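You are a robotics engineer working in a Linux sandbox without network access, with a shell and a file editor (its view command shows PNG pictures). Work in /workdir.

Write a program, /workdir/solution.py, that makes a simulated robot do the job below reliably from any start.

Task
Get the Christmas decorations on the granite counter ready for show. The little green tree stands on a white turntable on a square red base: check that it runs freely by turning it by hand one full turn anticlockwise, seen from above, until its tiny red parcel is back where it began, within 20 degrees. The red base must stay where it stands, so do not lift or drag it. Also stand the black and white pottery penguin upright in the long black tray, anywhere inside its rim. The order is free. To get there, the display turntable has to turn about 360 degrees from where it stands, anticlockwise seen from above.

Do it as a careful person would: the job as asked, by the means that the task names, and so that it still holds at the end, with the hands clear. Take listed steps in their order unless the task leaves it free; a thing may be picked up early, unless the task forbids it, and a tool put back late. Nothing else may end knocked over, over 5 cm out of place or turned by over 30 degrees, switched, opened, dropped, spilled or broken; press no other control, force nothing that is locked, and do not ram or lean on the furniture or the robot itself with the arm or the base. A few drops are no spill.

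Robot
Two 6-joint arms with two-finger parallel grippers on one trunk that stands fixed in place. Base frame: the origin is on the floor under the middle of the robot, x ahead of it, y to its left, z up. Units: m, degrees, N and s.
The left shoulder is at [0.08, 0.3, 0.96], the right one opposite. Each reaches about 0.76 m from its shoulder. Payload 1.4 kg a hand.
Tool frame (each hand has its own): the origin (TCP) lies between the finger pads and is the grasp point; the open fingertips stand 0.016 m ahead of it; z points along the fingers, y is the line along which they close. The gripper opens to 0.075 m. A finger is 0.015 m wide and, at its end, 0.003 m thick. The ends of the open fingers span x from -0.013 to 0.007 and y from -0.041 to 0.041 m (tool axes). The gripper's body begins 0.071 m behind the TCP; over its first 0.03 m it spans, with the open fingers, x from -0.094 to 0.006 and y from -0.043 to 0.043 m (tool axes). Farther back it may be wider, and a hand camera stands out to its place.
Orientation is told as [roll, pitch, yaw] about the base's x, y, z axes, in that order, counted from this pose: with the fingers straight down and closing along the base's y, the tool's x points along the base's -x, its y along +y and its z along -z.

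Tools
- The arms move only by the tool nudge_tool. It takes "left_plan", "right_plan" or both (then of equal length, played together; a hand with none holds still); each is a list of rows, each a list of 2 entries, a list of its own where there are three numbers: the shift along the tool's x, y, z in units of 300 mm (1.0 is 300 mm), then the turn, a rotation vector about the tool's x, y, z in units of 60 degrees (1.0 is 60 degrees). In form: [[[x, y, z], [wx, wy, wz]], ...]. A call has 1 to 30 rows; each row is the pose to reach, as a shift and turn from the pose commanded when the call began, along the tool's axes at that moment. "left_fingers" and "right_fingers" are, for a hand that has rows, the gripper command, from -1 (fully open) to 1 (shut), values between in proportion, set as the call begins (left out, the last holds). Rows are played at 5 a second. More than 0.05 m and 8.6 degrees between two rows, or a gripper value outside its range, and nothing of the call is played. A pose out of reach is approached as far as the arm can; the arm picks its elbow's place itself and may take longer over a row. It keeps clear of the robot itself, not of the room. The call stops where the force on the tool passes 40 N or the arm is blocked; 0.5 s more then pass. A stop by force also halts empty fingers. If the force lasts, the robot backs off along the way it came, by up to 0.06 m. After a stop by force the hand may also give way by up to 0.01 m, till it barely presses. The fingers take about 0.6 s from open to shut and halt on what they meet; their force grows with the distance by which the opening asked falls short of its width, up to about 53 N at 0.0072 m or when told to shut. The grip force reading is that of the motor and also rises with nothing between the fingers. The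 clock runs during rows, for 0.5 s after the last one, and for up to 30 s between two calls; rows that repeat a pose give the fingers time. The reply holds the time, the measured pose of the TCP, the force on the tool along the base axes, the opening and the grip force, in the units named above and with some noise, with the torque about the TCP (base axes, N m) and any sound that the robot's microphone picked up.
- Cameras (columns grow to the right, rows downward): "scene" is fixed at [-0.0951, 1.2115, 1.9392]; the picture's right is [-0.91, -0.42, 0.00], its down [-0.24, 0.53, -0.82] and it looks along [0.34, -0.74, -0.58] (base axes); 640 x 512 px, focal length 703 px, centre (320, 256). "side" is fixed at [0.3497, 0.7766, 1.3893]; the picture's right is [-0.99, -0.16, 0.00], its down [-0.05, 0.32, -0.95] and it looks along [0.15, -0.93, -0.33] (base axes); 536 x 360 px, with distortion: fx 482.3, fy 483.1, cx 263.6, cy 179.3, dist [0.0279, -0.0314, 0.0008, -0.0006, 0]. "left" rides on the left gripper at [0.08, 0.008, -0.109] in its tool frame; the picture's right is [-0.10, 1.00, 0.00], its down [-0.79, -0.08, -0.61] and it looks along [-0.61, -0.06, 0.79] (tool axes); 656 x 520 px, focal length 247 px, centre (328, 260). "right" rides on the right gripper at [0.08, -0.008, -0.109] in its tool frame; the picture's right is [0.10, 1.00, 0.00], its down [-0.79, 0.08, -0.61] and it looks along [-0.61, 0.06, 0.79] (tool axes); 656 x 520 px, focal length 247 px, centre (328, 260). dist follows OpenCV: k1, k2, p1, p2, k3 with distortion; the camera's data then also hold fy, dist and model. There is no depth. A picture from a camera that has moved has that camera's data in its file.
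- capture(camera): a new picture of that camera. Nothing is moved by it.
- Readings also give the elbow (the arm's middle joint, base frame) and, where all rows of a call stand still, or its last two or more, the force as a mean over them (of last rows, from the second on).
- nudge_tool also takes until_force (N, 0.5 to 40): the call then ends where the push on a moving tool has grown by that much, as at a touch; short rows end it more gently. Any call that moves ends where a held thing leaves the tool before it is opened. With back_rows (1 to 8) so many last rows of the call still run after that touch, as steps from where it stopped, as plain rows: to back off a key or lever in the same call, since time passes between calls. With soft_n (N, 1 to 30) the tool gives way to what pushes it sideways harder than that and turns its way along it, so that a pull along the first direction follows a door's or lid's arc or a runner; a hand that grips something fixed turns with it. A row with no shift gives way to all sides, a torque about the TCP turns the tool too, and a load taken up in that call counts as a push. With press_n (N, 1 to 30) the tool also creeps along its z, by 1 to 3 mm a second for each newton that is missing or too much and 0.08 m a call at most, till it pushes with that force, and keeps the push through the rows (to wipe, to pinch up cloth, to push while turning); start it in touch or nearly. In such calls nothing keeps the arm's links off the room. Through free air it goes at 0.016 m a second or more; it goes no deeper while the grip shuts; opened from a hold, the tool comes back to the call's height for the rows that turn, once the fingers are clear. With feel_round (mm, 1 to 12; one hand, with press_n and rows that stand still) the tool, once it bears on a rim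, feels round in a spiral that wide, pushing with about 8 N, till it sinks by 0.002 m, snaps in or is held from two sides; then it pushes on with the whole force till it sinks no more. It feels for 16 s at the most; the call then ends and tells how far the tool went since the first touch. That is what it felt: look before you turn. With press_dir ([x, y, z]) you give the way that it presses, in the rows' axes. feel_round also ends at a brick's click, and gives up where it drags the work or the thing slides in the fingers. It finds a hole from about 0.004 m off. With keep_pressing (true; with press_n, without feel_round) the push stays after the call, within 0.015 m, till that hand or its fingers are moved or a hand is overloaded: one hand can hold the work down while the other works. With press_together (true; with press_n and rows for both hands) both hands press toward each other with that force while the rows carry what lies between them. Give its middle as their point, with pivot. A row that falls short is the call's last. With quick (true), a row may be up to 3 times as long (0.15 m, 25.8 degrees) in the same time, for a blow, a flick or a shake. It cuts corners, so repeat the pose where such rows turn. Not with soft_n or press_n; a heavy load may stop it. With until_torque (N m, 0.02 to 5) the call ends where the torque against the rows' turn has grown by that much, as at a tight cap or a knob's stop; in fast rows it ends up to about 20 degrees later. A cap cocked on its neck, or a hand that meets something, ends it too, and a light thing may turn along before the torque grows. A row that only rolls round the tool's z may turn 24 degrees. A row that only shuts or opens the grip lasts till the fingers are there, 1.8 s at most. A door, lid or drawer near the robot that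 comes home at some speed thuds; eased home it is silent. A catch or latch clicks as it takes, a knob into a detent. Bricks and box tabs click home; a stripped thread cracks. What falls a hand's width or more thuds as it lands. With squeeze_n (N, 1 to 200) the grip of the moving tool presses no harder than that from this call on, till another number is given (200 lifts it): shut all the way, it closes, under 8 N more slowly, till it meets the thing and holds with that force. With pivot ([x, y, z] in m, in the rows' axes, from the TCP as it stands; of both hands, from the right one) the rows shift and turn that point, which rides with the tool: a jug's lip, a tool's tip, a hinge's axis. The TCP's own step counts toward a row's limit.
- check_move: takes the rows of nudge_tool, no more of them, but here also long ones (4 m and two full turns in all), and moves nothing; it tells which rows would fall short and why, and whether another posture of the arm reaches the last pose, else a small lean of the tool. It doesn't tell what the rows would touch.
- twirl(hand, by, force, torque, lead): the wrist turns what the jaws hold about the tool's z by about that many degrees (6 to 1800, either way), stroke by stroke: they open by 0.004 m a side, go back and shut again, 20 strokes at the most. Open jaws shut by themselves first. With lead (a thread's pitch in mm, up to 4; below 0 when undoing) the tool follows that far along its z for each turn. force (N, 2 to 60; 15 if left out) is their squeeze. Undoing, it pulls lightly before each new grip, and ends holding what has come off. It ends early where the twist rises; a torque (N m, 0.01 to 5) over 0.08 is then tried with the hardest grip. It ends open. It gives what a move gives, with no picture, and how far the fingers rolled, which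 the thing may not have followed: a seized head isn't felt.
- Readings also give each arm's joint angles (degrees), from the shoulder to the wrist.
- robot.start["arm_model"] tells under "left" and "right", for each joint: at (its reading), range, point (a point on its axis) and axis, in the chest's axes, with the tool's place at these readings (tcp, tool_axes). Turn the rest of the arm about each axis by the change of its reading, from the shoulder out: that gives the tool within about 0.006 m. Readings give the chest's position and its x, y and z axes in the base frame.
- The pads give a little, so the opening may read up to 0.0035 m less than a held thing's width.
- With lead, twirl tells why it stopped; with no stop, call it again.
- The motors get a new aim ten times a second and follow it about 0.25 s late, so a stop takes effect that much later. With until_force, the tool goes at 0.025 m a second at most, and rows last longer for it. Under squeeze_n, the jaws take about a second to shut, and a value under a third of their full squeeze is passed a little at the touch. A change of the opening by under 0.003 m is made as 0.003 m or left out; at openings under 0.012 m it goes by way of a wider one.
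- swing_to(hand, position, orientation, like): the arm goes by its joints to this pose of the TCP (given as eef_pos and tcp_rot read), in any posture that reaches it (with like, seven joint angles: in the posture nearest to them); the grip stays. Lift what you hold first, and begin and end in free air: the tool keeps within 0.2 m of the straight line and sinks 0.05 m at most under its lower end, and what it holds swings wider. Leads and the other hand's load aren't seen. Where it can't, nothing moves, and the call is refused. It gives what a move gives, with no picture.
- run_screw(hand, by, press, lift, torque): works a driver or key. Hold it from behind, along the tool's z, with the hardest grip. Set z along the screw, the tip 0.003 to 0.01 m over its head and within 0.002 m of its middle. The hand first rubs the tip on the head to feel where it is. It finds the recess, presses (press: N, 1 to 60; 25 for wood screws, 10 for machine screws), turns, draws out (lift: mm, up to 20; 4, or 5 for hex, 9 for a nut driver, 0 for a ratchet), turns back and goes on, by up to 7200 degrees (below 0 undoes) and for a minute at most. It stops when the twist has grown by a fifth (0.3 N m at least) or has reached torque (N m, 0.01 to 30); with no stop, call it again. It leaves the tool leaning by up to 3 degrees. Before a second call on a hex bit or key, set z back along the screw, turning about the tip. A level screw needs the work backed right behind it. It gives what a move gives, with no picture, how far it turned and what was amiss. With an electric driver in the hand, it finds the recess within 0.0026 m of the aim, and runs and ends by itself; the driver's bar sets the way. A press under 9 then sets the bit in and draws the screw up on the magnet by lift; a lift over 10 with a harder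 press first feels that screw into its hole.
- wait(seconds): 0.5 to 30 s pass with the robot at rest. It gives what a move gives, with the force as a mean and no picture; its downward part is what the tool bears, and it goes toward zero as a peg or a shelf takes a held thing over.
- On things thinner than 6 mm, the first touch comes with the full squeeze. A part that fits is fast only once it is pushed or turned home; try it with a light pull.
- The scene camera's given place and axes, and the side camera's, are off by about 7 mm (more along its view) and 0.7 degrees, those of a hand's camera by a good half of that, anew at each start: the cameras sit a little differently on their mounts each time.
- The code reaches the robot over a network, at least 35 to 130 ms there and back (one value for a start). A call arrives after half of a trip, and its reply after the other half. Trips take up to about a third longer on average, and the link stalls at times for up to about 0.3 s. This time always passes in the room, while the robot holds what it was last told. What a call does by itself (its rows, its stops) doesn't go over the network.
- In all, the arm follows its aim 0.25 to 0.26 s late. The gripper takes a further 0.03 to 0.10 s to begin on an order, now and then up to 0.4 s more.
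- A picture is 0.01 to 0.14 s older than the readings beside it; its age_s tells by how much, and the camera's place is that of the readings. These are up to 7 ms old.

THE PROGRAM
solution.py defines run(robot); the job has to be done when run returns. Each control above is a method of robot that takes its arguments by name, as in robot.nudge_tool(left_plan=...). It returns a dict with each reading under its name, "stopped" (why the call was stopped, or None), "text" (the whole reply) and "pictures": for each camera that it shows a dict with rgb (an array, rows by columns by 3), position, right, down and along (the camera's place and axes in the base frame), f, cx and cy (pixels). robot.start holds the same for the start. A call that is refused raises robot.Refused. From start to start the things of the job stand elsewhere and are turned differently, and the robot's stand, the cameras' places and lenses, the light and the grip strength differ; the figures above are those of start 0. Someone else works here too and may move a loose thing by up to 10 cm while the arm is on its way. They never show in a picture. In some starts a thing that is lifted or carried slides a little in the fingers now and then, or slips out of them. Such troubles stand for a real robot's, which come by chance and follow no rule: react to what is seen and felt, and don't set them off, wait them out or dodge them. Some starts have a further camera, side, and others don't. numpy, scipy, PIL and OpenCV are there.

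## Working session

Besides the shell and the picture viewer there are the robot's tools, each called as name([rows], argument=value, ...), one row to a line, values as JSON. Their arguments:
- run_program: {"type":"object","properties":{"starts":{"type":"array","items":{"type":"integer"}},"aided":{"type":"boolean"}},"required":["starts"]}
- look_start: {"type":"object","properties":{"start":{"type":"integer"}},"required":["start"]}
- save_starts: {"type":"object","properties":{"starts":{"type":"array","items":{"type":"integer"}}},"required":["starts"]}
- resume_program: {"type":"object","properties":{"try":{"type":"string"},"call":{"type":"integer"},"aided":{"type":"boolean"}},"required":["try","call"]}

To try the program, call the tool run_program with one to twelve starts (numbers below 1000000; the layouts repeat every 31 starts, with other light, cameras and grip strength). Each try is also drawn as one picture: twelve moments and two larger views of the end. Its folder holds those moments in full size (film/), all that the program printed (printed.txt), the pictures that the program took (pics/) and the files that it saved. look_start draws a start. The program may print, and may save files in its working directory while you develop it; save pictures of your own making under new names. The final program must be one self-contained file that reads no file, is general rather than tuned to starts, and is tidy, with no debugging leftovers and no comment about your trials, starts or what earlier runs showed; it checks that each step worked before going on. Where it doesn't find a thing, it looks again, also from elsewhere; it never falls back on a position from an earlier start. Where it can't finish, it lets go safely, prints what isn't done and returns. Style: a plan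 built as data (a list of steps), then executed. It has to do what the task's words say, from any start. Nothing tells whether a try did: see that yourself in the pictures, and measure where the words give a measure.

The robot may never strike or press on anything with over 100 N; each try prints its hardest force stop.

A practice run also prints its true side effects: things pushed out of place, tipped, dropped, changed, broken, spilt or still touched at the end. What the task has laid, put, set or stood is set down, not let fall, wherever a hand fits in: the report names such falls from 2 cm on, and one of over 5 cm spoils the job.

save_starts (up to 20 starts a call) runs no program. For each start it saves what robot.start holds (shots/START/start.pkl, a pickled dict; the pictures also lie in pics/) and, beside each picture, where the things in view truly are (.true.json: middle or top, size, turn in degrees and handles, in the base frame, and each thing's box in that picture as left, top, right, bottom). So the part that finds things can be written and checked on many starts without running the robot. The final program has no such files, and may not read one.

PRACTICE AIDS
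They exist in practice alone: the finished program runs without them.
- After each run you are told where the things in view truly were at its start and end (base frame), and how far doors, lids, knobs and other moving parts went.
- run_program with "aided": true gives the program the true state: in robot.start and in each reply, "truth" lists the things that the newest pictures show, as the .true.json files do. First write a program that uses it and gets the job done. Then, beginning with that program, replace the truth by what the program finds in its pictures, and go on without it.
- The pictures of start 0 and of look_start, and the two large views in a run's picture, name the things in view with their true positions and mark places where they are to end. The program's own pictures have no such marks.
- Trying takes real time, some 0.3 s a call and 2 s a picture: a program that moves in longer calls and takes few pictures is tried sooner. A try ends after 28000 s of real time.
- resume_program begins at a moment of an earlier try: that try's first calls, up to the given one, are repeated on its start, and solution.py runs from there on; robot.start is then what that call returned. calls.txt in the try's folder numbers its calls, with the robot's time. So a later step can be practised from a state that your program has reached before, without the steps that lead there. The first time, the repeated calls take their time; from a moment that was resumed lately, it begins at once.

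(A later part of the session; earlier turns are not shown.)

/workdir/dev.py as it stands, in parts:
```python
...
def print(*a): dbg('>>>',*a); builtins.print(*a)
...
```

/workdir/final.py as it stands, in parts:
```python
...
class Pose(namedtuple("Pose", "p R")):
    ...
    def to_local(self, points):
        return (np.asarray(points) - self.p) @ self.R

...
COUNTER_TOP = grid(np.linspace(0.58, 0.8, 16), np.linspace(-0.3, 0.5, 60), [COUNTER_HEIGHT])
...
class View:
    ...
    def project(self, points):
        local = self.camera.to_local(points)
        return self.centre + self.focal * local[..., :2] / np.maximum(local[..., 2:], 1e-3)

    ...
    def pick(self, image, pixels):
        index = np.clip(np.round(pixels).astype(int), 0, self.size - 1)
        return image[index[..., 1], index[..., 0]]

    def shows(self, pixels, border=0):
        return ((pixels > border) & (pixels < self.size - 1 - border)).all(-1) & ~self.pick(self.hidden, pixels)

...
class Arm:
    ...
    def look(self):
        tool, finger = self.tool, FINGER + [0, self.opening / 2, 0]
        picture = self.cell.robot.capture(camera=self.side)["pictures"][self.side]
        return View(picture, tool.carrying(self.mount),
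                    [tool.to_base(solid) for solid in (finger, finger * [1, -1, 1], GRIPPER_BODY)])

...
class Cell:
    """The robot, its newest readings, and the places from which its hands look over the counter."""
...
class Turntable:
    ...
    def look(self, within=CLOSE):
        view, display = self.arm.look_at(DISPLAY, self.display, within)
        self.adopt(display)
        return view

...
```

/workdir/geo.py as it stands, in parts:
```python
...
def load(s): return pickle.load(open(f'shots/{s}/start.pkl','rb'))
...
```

```bash
cd /workdir; cat src/d_arm.py src/e_turn.py src/g_plan.py
```

```text
# ---------------------------------------------------------------- the arms

FULL_OPENING = 0.075
JOINTS = [0, 1, 3, 4, 5, 6]     # the readings that belong to the six joints
STRAIGHTEST_ELBOW = 30           # any straighter, and the hand's height is poorly controlled
FRICTION = np.array([0.2, 0.85, 0.75, 0.6, 0.45, 0.3])     # by how much each soft joint trails its aim
LOOKOUT_DIP = 41                # shows the counter's front edge, with the fingertips above anything on it
CLOSE = 0.025                   # how far a thing may seem to shift between two looks from close by


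class Arm:
    """One arm with its gripper and camera. `aim` is the pose last commanded, `tool` the one read."""

    def __init__(self, cell, side):
        self.cell, self.side = cell, side
        model = cell.readings["arm_model"][side]
        chest = np.array(cell.readings["chest position"])
        self.rest_joints = np.array(model["at"])[JOINTS]
        self.limits = np.array(model["range"])[JOINTS].T
        self.pivots = np.array(model["point"])[JOINTS] + chest
        self.axes = normalised(np.array(model["axis"])[JOINTS])
        self.rest_tool = Pose(np.array(model["tcp"]) + chest, Rotation.from_matrix(np.array(model["tool_axes"]).T).as_matrix())
        self.aim = self.tool
        self.mount = calibrate(cell.readings["pictures"][side], self.tool, self.opening)

    @property
    def tool(self):
        return Pose(np.array(self.cell.readings[self.side + "_eef_pos"]), tool_axes(self.cell.readings[self.side + "_tcp_rot"]))

    @property
    def opening(self):
        return self.cell.readings[self.side + "_width"]

    @property
    def joints(self):
        return np.array(self.cell.readings[self.side + "_joint angles"])[JOINTS]

    def azimuth_to(self, point):
        return bearing(point - self.pivots[0])

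    def chain(self, joints):
        """The tool's pose at these joint angles, and a point on each joint's axis and its direction."""
        link, pivots, axes = Pose(np.zeros(3), np.eye(3)), [], []
        for pivot, axis, R in zip(self.pivots, self.axes, turn(self.axes * np.radians(joints - self.rest_joints)[:, None])):
            pivots.append(link.to_base(pivot))
            axes.append(link.R @ axis)
            link = Pose(link.to_base(pivot - R @ pivot), link.R @ R)
        return link.carrying(self.rest_tool), np.array(pivots), np.array(axes)

    def solve(self, pose):
        """Joint angles that reach the pose, or None."""
        joints = np.array([0.0, 40, 80, 0, 90, 0])
        for _ in range(40):
            tool, pivots, axes = self.chain(joints)
            error = np.r_[pose.p - tool.p, 0.2 * turn_between(tool.R, pose.R)]
            if np.linalg.norm(error) < 4e-4:
                return joints
            slope = np.hstack([np.cross(axes, tool.p - pivots), 0.2 * axes]).T
            step = np.degrees(np.linalg.solve(slope.T @ slope + 1e-4 * np.eye(6), slope.T @ error))
            joints = np.clip(joints + step * min(1, 20 / np.abs(step).max()), *self.limits)
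        return None

    def postures(self, poses):
        postures = [self.solve(pose) for pose in poses]
        if any(joints is None for joints in postures):
            raise Trouble(f"the {self.side} arm can't reach where it has to go")
        return postures

    def reaches(self, *poses):
        return all(joints is not None and joints[2] > STRAIGHTEST_ELBOW for joints in map(self.solve, poses))

    def within_reach(self, pose, limit=0.03):
        """The pose, drawn toward the shoulder by a little if it has to be."""
        for back in np.linspace(0, limit, 16):
            nearer = pose.shifted(-back * heading(self.azimuth_to(pose.p)))
            if self.reaches(nearer):
                return nearer
        return pose

    def move(self, *waypoints, opening=None, pace=0.03, **options):
        """Go through the waypoints in straight lines, by at most `pace` a row and gently enough not to set the links swinging."""
        path = [self.aim]
        for goal in waypoints:
            start = path[-1]
            path += [start.toward(goal, share) for share in np.linspace(0, 1, int(start.distance(goal) / 0.01) + 2)[1:]]
        turns = np.abs(np.diff([self.joints, *self.postures(path[1:])], axis=0)).max(1)
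        way = np.cumsum([0] + [max(a.distance(b), PER_DEGREE * angle, 1e-6) for a, b, angle in zip(path, path[1:], turns)])
        if opening is not None:
            options[self.side + "_fingers"] = float(max(1 - 2 * opening / FULL_OPENING, -1))
        calls = int(np.ceil(way[-1] / pace / 25))
        speeds = np.r_[np.convolve(np.ones(int(np.ceil(way[-1] / pace / calls))), np.ones(5)), 0]
        for call in range(calls):
            marks = np.interp((call + np.cumsum(speeds) / speeds.sum()) * way[-1] / calls, way, np.arange(len(path)))
            self.play([path[int(mark)].toward(path[int(np.ceil(mark))], mark % 1) for mark in marks], options)

    def play(self, poses, options):
        rows = [[(self.aim.to_local(pose.p) / 0.3).tolist(),
                 (np.degrees(self.aim.R.T @ turn_between(self.aim.R, pose.R)) / 60).tolist()] for pose in poses]
        try:
            self.cell.readings = self.cell.robot.nudge_tool(**{self.side + "_plan": rows}, **options)
        except self.cell.robot.Refused as refusal:
            raise Trouble(f"a move was refused: {refusal}")
        stopped = self.cell.readings["stopped"]
        self.aim = self.tool if stopped else poses[-1]
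        if stopped or np.linalg.norm(self.tool.p - self.aim.p) > 0.09:
            raise Trouble(f"the {self.side} arm fell short ({stopped or 'held back'})")

    def steer(self, *waypoints, sag=0, **options):
        """Like move, but each joint's aim leads it by as much as friction and a load will hold it back."""
        postures, aims = [self.joints, *self.postures(map(self.within_reach, waypoints))], []
        for here, there in zip(postures, postures[1:]):
            lead = FRICTION * np.clip(2 * (there - here), -1, 1) - sag
            aims += [self.chain(joints + lead)[0] for joints in (here, there)]
        self.move(*aims, **options)

    def set_fingers(self, opening, **options):
        self.move(self.aim, opening=opening, **options)

    def look(self):
        tool, finger = self.tool, FINGER + [0, self.opening / 2, 0]
        picture = self.cell.robot.capture(camera=self.side)["pictures"][self.side]
        return View(picture, tool.carrying(self.mount),
                    [tool.to_base(solid) for solid in (finger, finger * [1, -1, 1], GRIPPER_BODY)])

    def look_at(self, thing, expected, within):
        """A new view and the thing's pose in it, which has to be near the one expected."""
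        view = self.look()
        pose = follow(view, thing, expected) if within <= CLOSE else None
        pose = pose or find(view, thing, expected.p, within)
        if pose is None or np.linalg.norm(pose.to_base(thing.anchor[2] * UP) - expected.to_base(thing.anchor[2] * UP)) > within:
            raise Trouble(f"the {thing.name} is no longer where it stood")
        return view, pose


class Cell:
    """The robot, its newest readings, and the places from which its hands look over the counter."""

    def __init__(self, robot):
        self.robot, self.readings = robot, robot.start
        self.left, self.right = Arm(self, "left"), Arm(self, "right")
        self.raised = set()

    def parking(self, arm):
        return Pose(np.array([0.31, 0.27 if arm is self.left else -0.21, 1.0]), pointing(0, 80))

    def lookouts(self, arm):
        places = {"left": [(0.38, 0.24, 1.15, -5), (0.40, 0.12, 1.17, -20), (0.40, 0.30, 1.12, 10)],
                  "right": [(0.38, -0.17, 1.15, 12), (0.40, -0.05, 1.17, 25), (0.41, -0.18, 1.12, 0)]}
        return [Pose(np.array(place[:3]), pointing(place[3], LOOKOUT_DIP)) for place in places[arm.side]]

    def bring(self, arm, pose, opening=0):
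        """Take one hand to a pose high before the counter, with the other out of its way."""
        for other in self.raised - {arm}:
            self.park(other)
        if arm not in self.raised:
            arm.move(self.parking(arm), opening=0)
            self.raised.add(arm)
        arm.move(pose, opening=opening)

    def park(self, arm):
        arm.move(self.lookouts(arm)[0], self.parking(arm))
        self.raised.discard(arm)

    def park_all(self):
        for arm in list(self.raised):
            self.park(arm)

    def views(self, arms, first=()):
        for arm in arms:
            for lookout in [*first, *self.lookouts(arm)]:
                self.bring(arm, lookout)
                yield arm.look()

    def seek(self, things, arms, first=()):
        """Look from one place after another till one picture shows all the things."""
        for view in self.views(arms, first):
            poses = [find(view, thing) for thing in things]
            if None not in poses:
                return view, poses
        raise Trouble("can't find the " + " and the ".join(thing.name for thing in things))


# ---------------------------------------------------------------- turning the turntable

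class Turntable:
    """Pinches the tree's top tier lightly and swings the hand round it, as often as a full turn takes."""

    TIER_RADIUS, TIER_HEIGHT = CONES[-1][:2]
    SQUEEZE = 10
    TOLERANCE = 5

    def __init__(self, cell):
        self.cell = cell
        self.arm = self.dip = self.span = self.end = None
        self.display = self.stand = self.first_angle = None
        self.turned = 0.0

    def pose(self, azimuth, back=0.0):
        """The tool's pose with the tier between the pads, or that far back from it."""
        R = self.display.R @ pointing(azimuth - bearing(self.display.R[:, 0]), self.dip)
        return Pose(self.display.to_base(self.TIER_HEIGHT * UP) - back * R[:, 2], R)

    def before_tree(self, back):
        return self.arm.within_reach(self.pose(self.end, back))

    def swing(self, tool, angle, display_at_end):
        """Go round the tree, which the arm's readings put in a slightly different place from each side."""
        around = self.display.inverse().carrying(tool)
        self.arm.steer(*[self.display.toward(display_at_end, share).carrying(Pose(np.zeros(3), yaw(share * angle))).carrying(around)
                         for share in np.linspace(0, 1, int(abs(angle) / 5) + 2)[1:]])

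    def adopt(self, display):
        """Keep the frame of the square base turned the same way from one sighting to the next."""
        before = 0 if self.display is None else bearing(self.display.R[:, 0])
        self.display = Pose(display.p, display.R @ yaw(90 * round((before - bearing(display.R[:, 0])) / 90)))

    def look(self, within=CLOSE):
        view, display = self.arm.look_at(DISPLAY, self.display, within)
        self.adopt(display)
        return view

    def find_display(self):
        _, (display,) = self.cell.seek([DISPLAY], [self.cell.left, self.cell.right])
        self.adopt(display)
        arms = [self.cell.left, self.cell.right][::1 if display.p[1] > 0 else -1]
        for self.dip, self.span in ((35, 76), (30, 76), (30, 63), (26, 63), (22, 63), (15, 47)):
            for self.arm in arms:
                middle = self.arm.azimuth_to(display.p)
                self.end = middle + self.span / 2
                if self.arm.reaches(*[self.pose(azimuth).shifted(0.026 * heading(middle))
                                      for azimuth in (self.end - self.span, self.end)]):
                    return
        raise Trouble("the turntable is out of reach")

    def reach_tree(self):
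        self.cell.bring(self.arm, self.before_tree(0.13), FULL_OPENING)
        self.look(within=0.06)
        self.arm.move(self.before_tree(0.055))
        self.look()
        self.arm.move(self.pose(self.end), pace=0.012)
        self.measure(0)
        self.stand = self.display

    def measure(self, expected):
        """Update how far the disc has turned; `expected` is the change since the last measure."""
        self.turned += expected
        angle = parcel_angle(self.look(), self.display)
        if angle is None:
            self.arm.move(self.before_tree(0.055))
            angle = parcel_angle(self.look(), self.display)
            self.arm.move(self.pose(self.end), pace=0.012)
        if angle is None:
            raise Trouble("can't make out the parcels")
        if self.first_angle is None:
            self.first_angle = angle
        self.turned += wrap(angle - self.first_angle - self.turned)

    def pinch(self):
        """Shut the fingers on the tier from both sides alike, so that the light base isn't pushed."""
        arm = self.arm
        self.look()
        aside = arm.tool.to_local(self.display.to_base(self.TIER_HEIGHT * UP))[1]
        if abs(aside) > 0.002:
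            arm.move(arm.aim.shifted(aside * arm.aim.R[:, 1]))
        arm.set_fingers(0, squeeze_n=self.SQUEEZE)
        if abs(arm.opening - 2 * self.TIER_RADIUS) > 0.012:
            raise Trouble("the fingers have missed the tree's top tier")
        self.look()

    def stroke(self, angle):
        """Swing back with open fingers, pinch, and swing forward by the angle."""
        self.swing(self.pose(self.end), -angle, self.display)
        self.pinch()
        self.swing(self.arm.tool, angle, self.stand)
        self.arm.set_fingers(FULL_OPENING)
        self.measure(angle)

    def turn_round(self):
        for _ in range(12):
            remaining = 360 - self.turned
            if abs(remaining) < self.TOLERANCE:
                return
            self.stroke(max(remaining / np.ceil(abs(remaining) / self.span), -8))
        raise Trouble(f"the turntable has turned by {self.turned:.0f} degrees")

    def check_base(self):
        shift = np.linalg.norm((self.display.p - self.stand.p)[:2])
        print(f"The turntable has turned by {self.turned:.0f} degrees; its base is {1000 * shift:.0f} mm from where it stood.")

    def withdraw(self):
        if self.arm in self.cell.raised:
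            self.arm.set_fingers(FULL_OPENING)
            self.arm.steer(self.arm.tool.shifted(0.045 * UP - 0.08 * heading(bearing(self.arm.tool.R[:, 2]))), pace=0.015)
        self.cell.park_all()


# ---------------------------------------------------------------- the plan

# A job is taken up while its goal is open and `when` holds; `back_off` follows whether or not it worked.
Job = namedtuple("Job", "goal steps back_off when", defaults=[lambda: True])
ROUNDS = 8


def make_plan(cell):
    turntable, penguin, fallen = Turntable(cell), Penguin(cell), FallenPenguin(cell)
    return [
        Job("turn the turntable one full turn anticlockwise",
            steps=[turntable.find_display, turntable.reach_tree, turntable.turn_round, turntable.check_base],
            back_off=turntable.withdraw),
        Job("stand the penguin in the tray",
            steps=[penguin.survey, penguin.approach, penguin.reach_head, penguin.grip, penguin.lift,
                   penguin.carry, penguin.set_down, penguin.let_go, penguin.check_tray],
            back_off=penguin.withdraw),
        Job("stand the penguin in the tray",
            steps=[fallen.survey, fallen.approach, fallen.reach_head, fallen.grip, fallen.lift,
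                   fallen.carry, fallen.set_down, fallen.let_go, fallen.check_tray],
            back_off=fallen.withdraw, when=lambda: penguin.missing),
    ]


def attempt(steps):
    for step in steps:
        try:
            step()
        except Trouble as trouble:
            print(f"{step.__name__.replace('_', ' ').capitalize()}: {trouble}.")
            return False
    return True


def run(robot):
    plan = make_plan(Cell(robot))
    open_goals = {job.goal for job in plan}
    for job in plan * ROUNDS:
        if job.goal in open_goals and job.when():
            if attempt(job.steps):
                open_goals.remove(job.goal)
            if not (attempt([job.back_off]) or attempt([job.back_off])):
                break
    for goal in sorted(open_goals):
        print(f"Not done: {goal}.")
```

```bash
cd /workdir; cat src/f_penguin.py
```

```text
# ---------------------------------------------------------------- moving the penguin

# short: by how much the pads stop short of the head's middle; sides: how far from it each open finger is
Grasp = namedtuple("Grasp", "arm azimuth dip short sides roll", defaults=[0])


def gap(thing, pose, middles, radii):
    """The least gap between some balls and the thing's blocks."""
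    points, (low, high) = pose.to_local(middles)[..., None, :], np.transpose(thing.blocks, (1, 0, 2))
    outside = np.maximum(low - points, points - high)
    return ((np.linalg.norm(np.maximum(outside, 0), axis=-1) + np.minimum(outside.max(-1), 0)).min(-1) - radii).min()


class Penguin:
    """Takes the penguin by its head, carries it low over the rim and sets it down in the tray."""

    STANCE = "standing"
    WIDE = FULL_OPENING / 2             # clears the beak whichever way it points
    SIDES = [(WIDE, WIDE), (WIDE, 0.029), (0.029, WIDE), (WIDE, 0.024), (0.024, WIDE), (0.026, 0.026)]
    DIPS = [22, 19, 16, 13, 10, 7, 4, 1, -2, -5]
    ROLLS = [0, 35, -35]                # a rolled hand reaches farther and holds its camera higher
    CORNERS = 0.008                     # by how much more its corners then stand out
    SHORTS = [0.07, 0.042, 0.032, 0.026, 0.022, 0.019, 0.016, 0.013, 0.01, 0.007, 0.004, 0]
    SHORTEST_HOLD = 0.022               # a grasp that stops any shorter can't hold, but may be worth a closer look
    BEAK_COST = 200                     # how much it counts against a grasp that a finger would bear on the beak
    SQUEEZE = 30
    SHUT = 2 * HEAD_RADIUS - 0.004      # fingers that shut no farther can't flick a slipping head away
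    HOVER = 0.037                       # how far above their hold the open fingers pass over the head
    CARRY_HEIGHT = TRAY_RIM + 0.012
    SAG = np.array([0, 1.25, 0.75, 2.65, 0, 0])     # by how much each joint gives under the penguin's weight

    def __init__(self, cell):
        self.cell = cell
        self.arm = self.grasp = None
        self.penguin = self.tray = None
        self.neighbours = {}
        self.spot, self.failed = np.zeros(3), []    # the penguin's place by the tray, and the grasps that failed there
        self.origin = self.goal = self.in_hand = self.level_hand = None
        self.close_by = self.missing = False

    # ---- choosing the grasp

    def fingers_round(self, grasp):
        """The tool's pose with the head between the open fingers; a level hand takes it a little higher."""
        R = self.penguin.squared().R @ pointing(grasp.azimuth, grasp.dip) @ yaw(grasp.roll)
        head = PAD + [np.interp(grasp.dip, [7, 16], [0.007, 0]), np.subtract(*grasp.sides) / 2, grasp.short]
        return Pose(self.penguin.to_base(HEAD) - R @ head, R)

    def way_in(self, grasp):
        """The stages before the hold, as shifts from it: the hand comes in high, wide of its tight side, and then down."""
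        wide = grasp.sides[1] - grasp.sides[0]
        stages = np.array([[-0.11, wide, 0.06], [-0.05, wide, self.HOVER], [0, wide, self.HOVER], [0, 0, self.HOVER]])
        return stages @ (self.penguin.squared().R @ banked(grasp.azimuth, grasp.roll)).T

    def place(self, grasp):
        """Where the way back from the grasp crosses the tray's middle line, but well clear of its ends."""
        start, way = self.tray.to_local(self.penguin.p), heading(grasp.azimuth) @ self.tray.R
        return self.tray.to_base([np.clip(start[0] - start[1] * way[0] / way[1], -0.11, 0.11), 0, TRAY_FLOOR])

    def way_out(self, grasp):
        across = self.place(grasp) - self.penguin.p
        return np.array([share * across + self.CARRY_HEIGHT * UP for share in np.linspace(0.2, 1, 5)] + [across])

    def obstacles(self):
        return [(TRAY, self.tray)] + [(thing, self.tray.squared().carrying(pose)) for thing, pose in self.neighbours.values()]

    def gaps(self, grasp):
        """Each obstacle, with the room that the hand has by it on its way in and out, and the room that the penguin has."""
        finger = FINGER_BALLS + [0, sum(grasp.sides) / 2, 0, 0]
        corners = [0, 0, 0, self.CORNERS if grasp.roll else 0]
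        balls = np.vstack([finger, finger * [1, -1, 1, 1], BODY_BALLS + corners, SIGHT_BALLS + corners])
        stages = [*self.way_in(grasp), np.zeros(3)]
        way_in, way_out = np.linspace(stages[:-1], stages[1:], 5).reshape(-1, 3), self.way_out(grasp)
        hand = self.fingers_round(grasp).to_base(balls[:, :3]) + np.vstack([way_in, way_out])[:, None]
        load = self.penguin.p + 0.04 * UP + way_out
        return [(thing, gap(thing, pose, hand, balls[:, 3]), gap(thing, pose, load, 0.032)) for thing, pose in self.obstacles()]

    def in_reach(self, grasp):
        pose = self.fingers_round(grasp)
        return grasp.arm.reaches(pose.shifted(max(0.005 - grasp.short, 0) * heading(grasp.arm.azimuth_to(pose.p))))

    def grasps_from(self, arm, azimuth, sides):
        """The deepest grasp within reach at each dip, down to a dip that takes in the whole head."""
        grasps = []
        for roll in self.ROLLS:
            for dip in self.DIPS:
                deepest = list(takewhile(self.in_reach, (Grasp(arm, azimuth, dip, short, sides, roll) for short in self.SHORTS)))[-1:]
                grasps += deepest
                if deepest and deepest[0].short == 0:
                    break
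        return grasps

    def drawback(self, grasp):
        """Grows as a grasp gets tight for room, narrow, stretched, slanted, close to the beak or like one that failed."""
        pose, gaps = self.fingers_round(grasp), self.gaps(grasp)
        if any(thing is POST and hand < -0.003 for thing, hand, _ in gaps):
            return np.inf
        room = sum(2000 * max(0.01 - hand, 0) + 100 * max(0.03 - hand, 0) + 700 * max(-load, 0) for _, hand, load in gaps)
        narrow = 30000 * np.sum(np.subtract(self.WIDE, grasp.sides) ** 2)
        short = np.interp(grasp.short, [0, 0.013, 0.019, self.SHORTEST_HOLD, self.SHORTS[0]], [0, 9, 30, 60, 780])
        stretch = short - 0.2 * grasp.dip + 20 * np.linalg.norm(pose.p - grasp.arm.pivots[0])
        slant = 0.05 * abs(grasp.azimuth) + 0.05 * abs(grasp.azimuth - grasp.arm.azimuth_to(pose.p))
        roll = 0.6 * abs(grasp.roll) + 15 * (self.close_by and grasp.roll != self.grasp.roll)
        _, aside, ahead = (self.penguin.R @ (BEAK_TIP - HEAD)) @ pose.R
        beak = self.BEAK_COST * max(abs(aside) - HEAD_RADIUS, 0) + 400 * max(abs(aside) + 0.003 - grasp.sides[int(aside > 0)], 0)
        alike = [max(15 - abs(grasp.azimuth - other.azimuth) - 2 * abs(grasp.dip - other.dip), 0)
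                 for other in self.failed if other.arm is grasp.arm]
        return room + narrow + stretch + slant + roll + beak * (ahead + grasp.short < PAD_CORNER[2]) + sum(alike) + 6 * len(alike) ** 3

    def choose_grasp(self, arms, azimuths=range(-42, 43, 6), openings=SIDES):
        """Take up the best grasp within reach, and tell whether there is one."""
        ways = [way for arm in arms for azimuth in azimuths for way in self.grasps_from(arm, azimuth, openings[0])]
        best = min((way._replace(sides=sides) for way in ways for sides in openings), key=self.drawback, default=None)
        if best is None or self.drawback(best) == np.inf:
            return False
        self.grasp, self.arm = best, best.arm
        return True

    def take_in(self, view, penguin, tray):
        """Note where everything stands; a neighbour that this picture doesn't show keeps its place by the tray."""
        counter = tray.squared()
        self.tray, self.penguin = tray, penguin
        if np.linalg.norm(counter.to_local(self.penguin.p) - self.spot) > 0.04:
            self.spot, self.failed = counter.to_local(self.penguin.p), []
        for thing, pose in ((DISPLAY, find(view, DISPLAY)), (POST, post_near(view, counter, self.penguin.p))):
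            if pose is not None:
                self.neighbours[thing.name] = thing, counter.inverse().carrying(pose)

    def near_lookout(self):
        middle = (self.tray.p + self.place(self.grasp)) / 2
        azimuth = 0.6 * self.arm.azimuth_to(middle)
        return self.arm.within_reach(Pose(middle - 0.16 * heading(azimuth) + 0.22 * UP, pointing(azimuth, LOOKOUT_DIP)), 0.1)

    def sight(self, view, tray):
        penguin = find(view, PENGUIN)
        return penguin and standing_on(view, penguin, tray.squared(), 0)

    def look_over(self, arms, first=()):
        """Look from one place after another till a picture shows the tray, and the penguin within reach."""
        for view in self.cell.views(arms, first):
            tray = find(view, TRAY)
            penguin = tray and self.sight(view, tray)
            if penguin:
                self.missing = False
                self.take_in(view, penguin, tray)
                if self.choose_grasp(arms):
                    return
        raise Trouble(f"can't find the penguin {self.STANCE} within reach")

    def look(self, within):
        _, self.penguin = self.arm.look_at(PENGUIN, self.penguin, within)

    # ---- steps

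    def survey(self):
        """Look over the counter, then again from closer with the hand that will take the penguin."""
        self.missing = True
        self.look_over([self.cell.right, self.cell.left])
        self.look_over([self.arm], first=[self.near_lookout()])

    def approach(self):
        """Come up over the head in stages, keeping grasp and goal in step with where the readings put the penguin."""
        arm, first_seen, tray = self.arm, self.penguin, self.tray
        self.close_by, self.origin = True, None
        stages = [(20, 0.055 if self.failed else 0.038, [-12, -6, 0, 6, 12], np.inf),
                  (0, CLOSE, [0], np.inf), (0, 0.018, [0], self.SHORTEST_HOLD)]
        for stage, (least_dip, within, swerves, shortest) in enumerate(stages):
            grasp = self.grasp._replace(dip=max(self.grasp.dip, least_dip))
            arm.steer(self.fingers_round(grasp).shifted(self.way_in(grasp)[stage]), opening=sum(grasp.sides), pace=0.015)
            self.look(within)
            self.tray = self.penguin.squared().carrying(first_seen.squared().inverse().carrying(tray))
            if not self.choose_grasp([arm], np.add(grasp.azimuth, swerves), [grasp.sides]) or self.grasp.short > shortest:
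                raise Trouble(f"the penguin is out of the {arm.side} arm's reach")
        self.goal = tray.to_base(self.tray.to_local(self.place(self.grasp))) + (self.penguin.p - first_seen.p) * [0.7, 0.7, 1]

    def reach_head(self):
        """Lower the fingers round the head. Small steps stick and jump, so a miss is mended by coming down anew."""
        arm, aim = self.arm, self.fingers_round(self.grasp)
        wanted = aim.to_local(self.penguin.to_base(HEAD))
        for tolerance in (0.005, 0.006, 0.007, 0.008):
            arm.steer(aim.shifted(self.way_in(self.grasp)[-1]), aim, pace=0.008)
            if np.linalg.norm(arm.within_reach(aim).p - arm.tool.p) > 0.016:
                raise Trouble("something holds the hand back")
            self.look(within=0.015)
            head = arm.tool.to_local(self.penguin.to_base(HEAD))
            off_pads = np.linalg.norm(np.maximum(head - PAD_CORNER, 0)[::2])
            if np.all(np.abs(head - wanted) < tolerance) and off_pads < 0.0095:
                self.origin = self.penguin.p
                return
            aim = aim.shifted(0.6 * arm.tool.R @ (head - wanted))
        raise Trouble("can't get the fingers round the penguin's head")

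    def grip(self):
        arm = self.arm
        self.in_hand, self.level_hand = arm.tool.inverse().carrying(self.penguin), arm.tool.R
        arm.set_fingers(self.SHUT, squeeze_n=self.SQUEEZE)
        self.look_at_load()

    def lift(self):
        self.bring_foot(self.origin + self.CARRY_HEIGHT * UP, aside=0.04, below=0.006, pace=0.01)

    def carry(self):
        """Cross the rim in one even move."""
        self.bring_foot(np.r_[self.goal[:2], self.origin[2] + self.CARRY_HEIGHT], aside=0.014, below=0.02, pace=0.022)

    def set_down(self):
        """Lower the penguin till the hand sinks no more, and let the tray take its whole weight."""
        self.arm.steer(self.hand_for(self.goal), sag=self.SAG, pace=0.006)
        self.lower()
        self.look_at_load()
        if self.penguin.p[2] - self.goal[2] > 0.011:
            raise Trouble("the penguin doesn't come to rest where it should")

    def let_go(self):
        arm = self.arm
        if self.in_hand is not None:
            arm.set_fingers(max(sum(self.grasp.sides), arm.opening + 0.012))
            self.in_hand = None
        above = arm.tool.shifted(self.HOVER * banked(self.grasp.azimuth, self.grasp.roll) @ UP)
        arm.steer(above, above.shifted(0.02 * UP - 0.06 * heading(self.grasp.azimuth)), pace=0.012)
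        self.close_by = False

    def check_tray(self):
        view, (penguin, tray) = self.cell.seek([PENGUIN, TRAY], [self.arm])
        place = tray.to_local(standing_on(view, penguin, tray, TRAY_FLOOR).p)
        if np.any(np.abs(place[:2]) > TRAY_INSIDE - 0.02):
            raise Trouble("the penguin is not inside the rim")
        print(f"The penguin stands in the tray, {1000 * abs(place[1]):.0f} mm from its middle line.")

    def put_back(self):
        """Set the penguin down where it stood, or else straight below."""
        self.goal = self.origin
        if not attempt([self.carry]):
            self.goal = np.r_[self.penguin.p[:2], self.origin[2]]
        if self.holding():
            self.set_down()

    def withdraw(self):
        if self.close_by and self.origin is None:
            self.failed.append(self.grasp)
        if self.holding():
            attempt([self.put_back])
        if self.close_by:
            self.let_go()
        self.cell.park_all()

    # ---- the penguin in the hand

    def holding(self):
        return self.in_hand is not None and self.arm.opening > self.SHUT + 0.002

    def look_at_load(self):
        """Find how the penguin hangs in the fingers; if the picture doesn't tell, it hangs as before."""
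        if not self.holding():
            raise Trouble("the penguin is not in the fingers")
        tool = self.arm.tool
        expected = tool.carrying(self.in_hand)
        self.penguin = follow(self.arm.look(), PENGUIN, expected, shift=(0.003, 0.003, 0.006), lean=2) or expected
        self.in_hand = tool.inverse().carrying(self.penguin)

    def hand_for(self, foot):
        """The tool's pose that puts the penguin's foot there, with the hand turned as when it took hold."""
        return self.arm.within_reach(Pose(foot - self.level_hand @ self.in_hand.p, self.level_hand))

    def bring_foot(self, foot, aside, below, pace):
        """Move the penguin till its foot is seen there, or no farther aside or below than given."""
        miss = np.zeros(3)
        for _ in range(3):
            goal = self.hand_for(foot)
            self.arm.steer(goal.shifted(-miss), sag=self.SAG, pace=pace)
            miss += self.arm.tool.p - goal.p
            self.look_at_load()
            error = self.penguin.p - foot
            if np.all(np.abs(error[:2]) < aside) and -below < error[2] < 0.025:
                return
        raise Trouble("can't bring the penguin to where it has to go")

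    def lower(self):
        arm, stalls = self.arm, 0
        for _ in range(20):
            height = arm.tool.p[2]
            arm.move(arm.aim.shifted(-0.005 * UP))
            stalls = stalls + 1 if height - arm.tool.p[2] < 0.0015 else 0
            if stalls == 2:
                break
        arm.move(arm.within_reach(arm.tool))


class FallenPenguin(Penguin):
    """Takes a penguin that has toppled by its head, so lightly that it swings upright as it rises."""

    STANCE = "lying"
    SIDES = [(side, side) for side in (Penguin.WIDE, 0.032, 0.027)]
    DIPS = [72, 65, 58, 52, 47, 43, 39, 35, 31]
    SHORTS = [0.009, 0.004, 0]
    BEAK_COST = 1500
    SQUEEZE = 12

    def __init__(self, cell):
        super().__init__(cell)
        self.axis = None

    # ---- choosing the grasp

    def fingers_round(self, grasp):
        """The hand is rolled so that its fingers close across the penguin's axis."""
        _, aside, ahead = pointing(grasp.azimuth, grasp.dip).T
        across = normalised(np.cross(self.axis, ahead))
        across *= np.sign(across @ aside)
        R = np.column_stack([np.cross(across, ahead), across, ahead])
        return Pose(self.penguin.to_base(HEAD) - R @ (PAD + [0, 0, grasp.short]), R)

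    def way_in(self, grasp):
        return np.outer([-0.09, -0.065, -0.04], pointing(grasp.azimuth, grasp.dip)[:, 2])

    def place(self, grasp):
        return self.tray.to_base([np.clip(self.tray.to_local(self.penguin.to_base(HEAD / 2))[0], -0.11, 0.11), 0, TRAY_FLOOR])

    def way_out(self, grasp):
        return np.array([HEAD])

    def obstacles(self):
        return super().obstacles() + [(FALLEN_PENGUIN, self.penguin)]

    def grasps_from(self, arm, azimuth, sides):
        grasps = (Grasp(arm, azimuth, dip, short, sides) for dip in self.DIPS for short in self.SHORTS)
        return [grasp for grasp in filter(self.in_reach, grasps)
                if arm.reaches(self.fingers_round(grasp).shifted(self.way_in(grasp)[0]))]

    def sight(self, view, tray):
        penguin = lying_by(view, tray)
        self.axis = penguin and penguin.R[:, 2]
        return penguin

    def look(self, within):
        """The tray is kept in step with where the readings put the penguin."""
        before, self.penguin = self.penguin, track(self.arm.look(), FALLEN_PENGUIN, self.penguin, within)
        self.tray = self.tray.shifted(self.penguin.to_base(HEAD) - before.to_base(HEAD))

    # ---- steps

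    def approach(self):
        self.close_by, self.origin = True, None
        for stage, within in zip(self.way_in(self.grasp), (0.04, CLOSE, CLOSE)):
            self.arm.steer(self.fingers_round(self.grasp).shifted(stage), opening=sum(self.grasp.sides), pace=0.015)
            self.look(within)

    def lift(self):
        """Raise the head over the tray, and choose the hand's dip by how far the penguin is seen to hang askew."""
        arm, head, place = self.arm, self.in_hand.to_base(HEAD), self.place(self.grasp)
        azimuth, self.origin = 0.6 * arm.azimuth_to(place), None
        for R in (pointing(azimuth, 38), pointing(azimuth, 0)):
            arm.steer(Pose(place + HEAD + self.CARRY_HEIGHT * UP - R @ head, R), sag=self.SAG, pace=0.012)
        view, upright = arm.look(), R.T @ yaw(azimuth + 90 - bearing(self.in_hand.R[1]))
        swings = [turn(np.radians([0, angle, 0])) @ upright for angle in range(-48, 49, 12)]
        hanging = max((fit(view, PENGUIN, arm.tool.carrying(Pose(head - swing @ HEAD, swing)), (14, 9, 6, 4, 3, 2, 2), lean=10)
                       for swing in swings), key=merit)
        self.in_hand = arm.tool.inverse().carrying(hanging.pose)
        dip = np.degrees(np.arctan2(-self.in_hand.R[2, 2], -self.in_hand.R[0, 2]))
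        if hanging.quality < 0.4 or not -20 < dip < 55:
            raise Trouble("the penguin doesn't swing upright")
        self.level_hand = pointing(azimuth, np.clip(dip, 2, 42))
        self.grasp, self.origin, self.goal = self.grasp._replace(azimuth=azimuth), place, place

    def put_back(self):
        """A penguin that hasn't swung upright is laid down as it lay."""
        if self.origin is None:
            self.arm.steer(self.fingers_round(self.grasp), pace=0.012)
        else:
            super().put_back()
```

```bash
cd /workdir; cat dev.py xx.py x3.py k5.py lg.sh k4.py
```

```text
# ---- development logging (not part of the final program)
import pickle, builtins, traceback
np.set_printoptions(precision=4,suppress=True,linewidth=200)
_f=open('out.txt','w'); _LOG=[]; _TRUTH={}
def dbg(*a): builtins.print(*a,file=_f,flush=True)
def print(*a): dbg('>>>',*a); builtins.print(*a)
def _step():
    return '/'.join(f.name for f in traceback.extract_stack() if f.name in dir(Turntable)+dir(Penguin)+dir(Cell) and not f.name.startswith('_'))
class _Proxy:
    def __init__(s,r): s._r=r; s.start=r.start; s.Refused=r.Refused; s.n=0
    def __getattr__(s,k):
        def call(**kw):
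            r=getattr(s._r,k)(**kw); s.n+=1; s.last=r
            for t in r.get('truth') or []: _TRUTH[t['name']]=t
            return r
        return call
_play=Arm.play
def _logplay(self,poses,options):
    try: _play(self,poses,options)
    finally:
        r=self.cell.readings; h=self.side; T=self.tool; A=poses[-1]
        dbg(f"#{self.cell.robot.n} t={r['t']} {_step()} {h[0]} at {T.p} dip {np.degrees(np.arcsin(-T.R[2,2])):.0f} az {bearing(T.R[:,2]):.0f} lag {((T.p-A.p)*1000).round(1)} {np.degrees(turn_between(A.R,T.R)).round(1)} F {r[h+'_wrist_force']} w {r[h+'_width']} g {r[h+'_grasp_force']} el {r[h+'_joint angles'][3]}",r['stopped'] or '',*[l for l in r['text'].split('\n') if 'sound' in l or 'heard' in l])
Arm.play=_logplay
_look=Arm.look
def _loglook(self):
    v=_look(self); v.arm=self
    _LOG.append((_step(),self.side,dict(self.cell.readings,**self.cell.robot.last),self.cell.robot.n)); return v
Arm.look=_loglook
def _logged(fn,name):
    def g(view,thing,*a,**k):
        p=fn(view,thing,*a,**k); T=_TRUTH.get({'tree display':'turning tree display','penguin':'pottery penguin','tray':'long black tray'}.get(thing.name),{})
        s=f"    {name} {thing.name}: "
        if p is None: s+='NONE'
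        else:
            s+=f"{p.p} tilt {np.degrees(np.arccos(p.R[2,2])):.0f} q {fit(view,thing,p,(2,)).quality:.2f} l {likeness_at(view,thing,p):.2f}"
            if thing is PENGUIN: s+=f" yaw {wrap(bearing(p.R[:,0])+90):.0f} head in tool {((view.arm.tool.to_local(p.to_base(HEAD)))*1000).round(1)}"
            if thing is DISPLAY: s+=f" tier in tool {((view.arm.tool.to_local(p.to_base([0,0,.1276])))*1000).round(1)}"
        dbg(s,'| true',T.get('centre'),T.get('yaw'),T.get('tilt')); return p
    return g
find=_logged(find,'find'); follow=_logged(follow,'follow')
_measure=Turntable.measure
def _logmeasure(self,*a):
    _measure(self,*a); dbg(f"    TURNED {self.turned:.1f} true",_TRUTH.get('display turntable',{}).get('now'),'base',_TRUTH.get('turning tree display',{}).get('centre'),_TRUTH.get('turning tree display',{}).get('tilt'))
Turntable.measure=_logmeasure
_move=Arm.move
_run=run
def run(robot):
    pickle.dump(robot.start,open('start.pkl','wb'))
    try: _run(_Proxy(robot))
    finally: pickle.dump(_LOG,open('log.pkl','wb'))
_choose=Penguin.choose_grasp
def _logchoose(self,*a):
    if not _choose(self,*a): dbg('    NO GRASP',self.penguin.p); return False
    g=self.grasp; P=self.neighbours.get(POST.name)
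    dbg(f"    GRASP {self.arm.side} az {g.azimuth:.0f} dip {g.dip} roll {g.roll} short {g.short} gaps {(1000*np.array([x[1:] for x in self.gaps(g)])).round().T.ravel()} sides {g.sides} penguin {self.penguin.p} yaw {bearing(self.penguin.R[:,0])+90:.0f} place {self.place(g)} post",P and (self.tray.squared().carrying(P[1]).p-self.penguin.p).round(3))
    return True
Penguin.choose_grasp=_logchoose

_track=track
def track(view,thing,expected,within):
    T=_TRUTH.get('pottery penguin',{})
    try: p=_track(view,thing,expected,within)
    except Trouble: dbg('    track NONE'); raise
    dbg(f"    track c {p.to_base([0,0,.06])} moved {(1000*(p.to_base(HEAD)-expected.to_base(HEAD))).round()} axis {bearing(p.R[:,2]):.0f} tilt {np.degrees(np.arccos(p.R[2,2])):.0f} q {fit(view,thing,p,(2,)).quality:.2f} head in tool {((view.arm.tool.to_local(p.to_base(HEAD)))*1000).round(1)} | true",T.get('centre'),T.get('tilt')); return p
_lying=lying_by
def lying_by(view,tray):
    p=_lying(view,tray); T=_TRUTH.get('pottery penguin',{})
    dbg('    lying NONE' if p is None else f"    lying c {p.to_base([0,0,.06])} axis {bearing(p.R[:,2]):.0f} tilt {np.degrees(np.arccos(p.R[2,2])):.0f} q {fit(view,FALLEN_PENGUIN,p,(2,)).quality:.2f}",'| true',T.get('centre'),T.get('tilt')); return p
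_flift=FallenPenguin.lift
def _logflift(self):
    try: _flift(self)
    finally:
        p=self.arm.tool.carrying(self.in_hand); T=_TRUTH.get('pottery penguin',{})
        dbg(f"    HANG dip {np.degrees(np.arctan2(-self.in_hand.R[2, 2], -self.in_hand.R[0, 2])):.0f} tilt {np.degrees(np.arccos(p.R[2,2])):.0f} head {(1000*self.in_hand.to_base(HEAD)).round()} | true",T.get('centre'),T.get('tilt'))
_logflift.__name__='lift'; FallenPenguin.lift=_logflift


import re,glob
def resumed(robot):
    t=robot.start['t']
    def same(d):
        s=pickle.load(open(f"/workdir/runs/{d}/start.pkl",'rb'))
        return np.allclose(s['arm_model']['left']['tcp'],robot.start.get('arm_model',s['arm_model'])['left']['tcp'])
    ds=[l.split() for l in open('/workdir/resume_from.txt') if l.strip()]
    d=min(ds,key=lambda w:abs(float(w[1])-t))[0] if len(ds)>1 else ds[0][0]
    dbg('RESUMED',d,t)
    class R: start=pickle.load(open(f"/workdir/runs/{d}/start.pkl",'rb'))
    cell=Cell(R); cell.robot=robot; cell.readings=robot.start; pickle.dump(R.start,open('start.pkl','wb'))
    for a in (cell.left,cell.right):
        a.aim=a.tool
        ls=[m for m in (re.match(r'#\d+ t=(\S+) \S* %s at .* lag \[(.*?)\] \[(.*?)\].*'%a.side[0],l) for l in open(f'/workdir/runs/{d}/out.txt')) if m and float(m[1])<=t+.01]
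        if ls and 'stopped' not in ls[-1][0]:
            m=ls[-1]; a.aim=Pose(a.tool.p-np.array(m[2].split(),float)/1000,turn(-np.radians(np.array(m[3].split(),float)))@a.tool.R)
        if a.tool.p[2]>1.02: cell.raised.add(a)
    return cell
_plan=make_plan; _main=_run; _Cell=Cell; ROUNDS=4
def make_plan(cell): return _plan(cell)[1:]
def _run(robot):
    global Cell
    cell=resumed(robot); Cell=lambda r: cell
    class _C: pass
    try: _main(robot)
    finally: dbg('TRUTH',_TRUTH.get('pottery penguin'))
def _step():
    return '/'.join(f.name for f in traceback.extract_stack() if f.name in dir(Turntable)+dir(Penguin)+dir(_Cell) and not f.name.startswith('_'))


ROUNDS=3
_plan=make_plan
def make_plan(cell): return _plan(cell)[1:]
import pickle,cv2
exec(open('final.py').read())
np.set_printoptions(precision=4,suppress=True,linewidth=170)
d='runs/086_start6'
class R: start=pickle.load(open(d+'/start.pkl','rb'))
cell=Cell(R); LOG=pickle.load(open(d+'/log.pkl','rb'))
ims=[]
for step,side,r,n in LOG:
    if n in (11,24,37):
        arm=getattr(cell,side); cell.readings=r
        class B:
            def capture(s,camera): return r
        cell.robot=B(); v=arm.look()
        exp=Pose(np.array([0.7691,-0.004,0.916]),turn([0,-.04,0])@yaw(-143-90))
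        for wide in ((),(20,14)):
            s=fit(v,PENGUIN,exp,wide+(9,6,4,3,2,2)); print(n,s.pose.p,round(s.quality,2),round(likeness_at(v,PENGUIN,s.pose),2))
        im=v.rgb.astype(np.uint8)[...,::-1].copy()
        for c,pts,nn in outline(v,PENGUIN,s.pose):
            for q in v.project(s.pose.to_base(pts)): cv2.circle(im,tuple(int(x) for x in q),1,(0,255,0),-1)
        fr=facing((s.pose.to_base(PENGUIN.anchor)-v.camera.p)[None],s.pose.R[:,2])[0]
        print([ (c,w,np.round(v.pick(v.colours[c],v.project(s.pose.p+p@fr.T)).mean(),2)) for p,c,w in PENGUIN.probes])
        ims.append(np.vstack([cv2.rotate(im,cv2.ROTATE_180)[150:520,120:540],cv2.rotate(np.dstack([v.colours['pied'],v.colours['pied'],v.colours['red']])*255,cv2.ROTATE_180).astype(np.uint8)[150:520,120:540]]))
cv2.imwrite('pics/q1.png',np.hstack(ims))
cut -c1-${2:-235} runs/$1/out.txt | grep -v "bring \|park\|find tray\|post:\|tree display"
import glob,re,numpy as np
for f in sorted(glob.glob('runs/0[3-9]*/out.txt')):
    L=open(f).read().split('\n'); last=None
    for i,l in enumerate(L):
        m=re.search(r'GRASP (\w+) az (\S+) dip (\S+) (?:roll (\S+) )?short (\S+) gaps \[(.*?)\] sides (\(.*?\))',l)
        if m: last=m
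        elif 'reach_head' in l and last:
            g=np.array(last[6].split(),float); n=len(g)//2
            if g[:n].min()<4 and float(last[3])<25:
                out=next((x for x in L[i:] if x.startswith('>>>')),'')
                lag=re.search(r'lag \[(.*?)\]',l)[1]
                print(f.split('/')[1],last[1][0],'az',last[2],'dip',last[3],'roll',last[4],'sh',last[5],g[:n],'lag',lag,out[4:44])
            last=None
```

```bash
cd /workdir; cat > k6.py <<'E'
import pickle,cv2
exec(open('final.py').read())
np.set_printoptions(precision=4,suppress=True,linewidth=170)
d='runs/086_start6'
class R: start=pickle.load(open(d+'/start.pkl','rb'))
cell=Cell(R); LOG=pickle.load(open(d+'/log.pkl','rb'))
ims=[]
for step,side,r,n in LOG:
        arm=getattr(cell,side); cell.readings=r
        class B:
            def capture(s,camera): return r
        cell.robot=B(); v=arm.look()
        g=v.project(COUNTER_TOP); ok=v.shows(g); z=v.camera.to_local(COUNTER_TOP)[:,2]
        rr,gg,bb=cv2.split(cv2.GaussianBlur(v.rgb,(0,0),.7)); t=rr-bb
        print(n,step,'cam',v.camera.p,'n',ok.sum(),'behind',(ok&(z<.02)).sum(),'ref',np.percentile(v.pick(t,g[ok]),[20,40,60,80]) if ok.sum() else None,'all',np.percentile(t,[40,60]))
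        if n in (11,24,37):
            im=v.rgb.astype(np.uint8)[...,::-1].copy()
            for q in g[ok]: cv2.circle(im,tuple(int(x) for x in q),2,(0,255,0),-1)
            ims.append(cv2.rotate(im,cv2.ROTATE_180))
cv2.imwrite('pics/q1.png',np.hstack(ims))
E
python k6.py
```

```text
3 survey/look_over/views cam [ 0.2512 -0.2052  1.1601] n 960 behind 0 ref [39.721  49.1066 54.3196 61.0814] all [54.835  82.6782]
7 survey/look_over/views cam [0.2624 0.1134 1.1485] n 823 behind 0 ref [31.9407 51.6501 59.0733 66.2523] all [59.1837 83.6647]
9 approach/look cam [0.5646 0.1396 1.0384] n 364 behind 0 ref [45.9073 57.6724 67.1507 99.3016] all [59.7078 69.6354]
11 approach/look cam [0.618  0.0943 0.9943] n 53 behind 0 ref [ 84.7753  96.41   180.3211 183.556 ] all [65.378  76.5583]
16 survey/look_over/views cam [ 0.2505 -0.2042  1.158 ] n 960 behind 0 ref [47.5337 58.5362 65.5688 73.4526] all [ 66.95   100.7037]
20 survey/look_over/views cam [0.261  0.1139 1.1497] n 824 behind 0 ref [29.9924 49.628  55.626  62.6823] all [56.0015 79.4689]
22 approach/look cam [0.5607 0.1428 1.0408] n 369 behind 0 ref [ 46.7586  58.4215  68.8219 101.5255] all [61.6046 72.1301]
24 approach/look cam [0.6055 0.0792 0.9804] n 91 behind 0 ref [ 40.4719  79.3697 158.4977 167.3302] all [60.6603 70.447 ]
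29 survey/look_over/views cam [ 0.2511 -0.2042  1.1604] n 960 behind 0 ref [48.0336 60.4394 67.0333 74.8729] all [ 68.4634 102.5052]
33 survey/look_over/views cam [0.2596 0.1131 1.1487] n 829 behind 0 ref [31.8252 51.7256 58.8131 65.7694] all [59.1186 84.0257]
35 approach/look cam [0.5616 0.1434 1.0416] n 367 behind 0 ref [45.2695 56.4996 67.3905 98.2094] all [59.4609 69.6184]
37 approach/look cam [0.6244 0.1111 0.9775] n 158 behind 0 ref [ 32.305   56.7831  73.5064 151.7749] all [55.9386 68.2899]
39 approach/look cam [0.6536 0.0977 0.9801] n 93 behind 0 ref [33.2901 39.6531 89.0341 98.1559] all [52.3201 64.7115]
41 reach_head/look cam [0.6765 0.0721 0.9447] n 116 behind 1 ref [23.1519 33.1487 39.1023 73.6571] all [52.7682 72.403 ]
47 survey/look_over/views cam [ 0.2522 -0.2053  1.1598] n 960 behind 0 ref [47.5674 59.2561 65.803  73.2145] all [66.4904 99.1222]
51 survey/look_over/views cam [0.2616 0.106  1.1496] n 807 behind 0 ref [32.7032 50.7032 57.463  64.0319] all [56.5367 80.4321]
53 approach/look cam [0.5602 0.1445 1.0414] n 369 behind 0 ref [45.2385 56.5842 67.0904 98.173 ] all [59.7869 70.1286]
55 approach/look cam [0.6226 0.1114 0.9792] n 162 behind 0 ref [ 32.7818  56.5475  74.0198 156.8295] all [57.6723 70.3955]
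57 approach/look cam [0.6561 0.0959 0.9823] n 81 behind 0 ref [ 36.1273  42.3632  93.7902 102.3181] all [54.3933 66.8272]
59 reach_head/look cam [0.6748 0.0736 0.9441] n 121 behind 0 ref [23.0117 31.5511 38.5105 77.0001] all [52.0453 71.3358]
```

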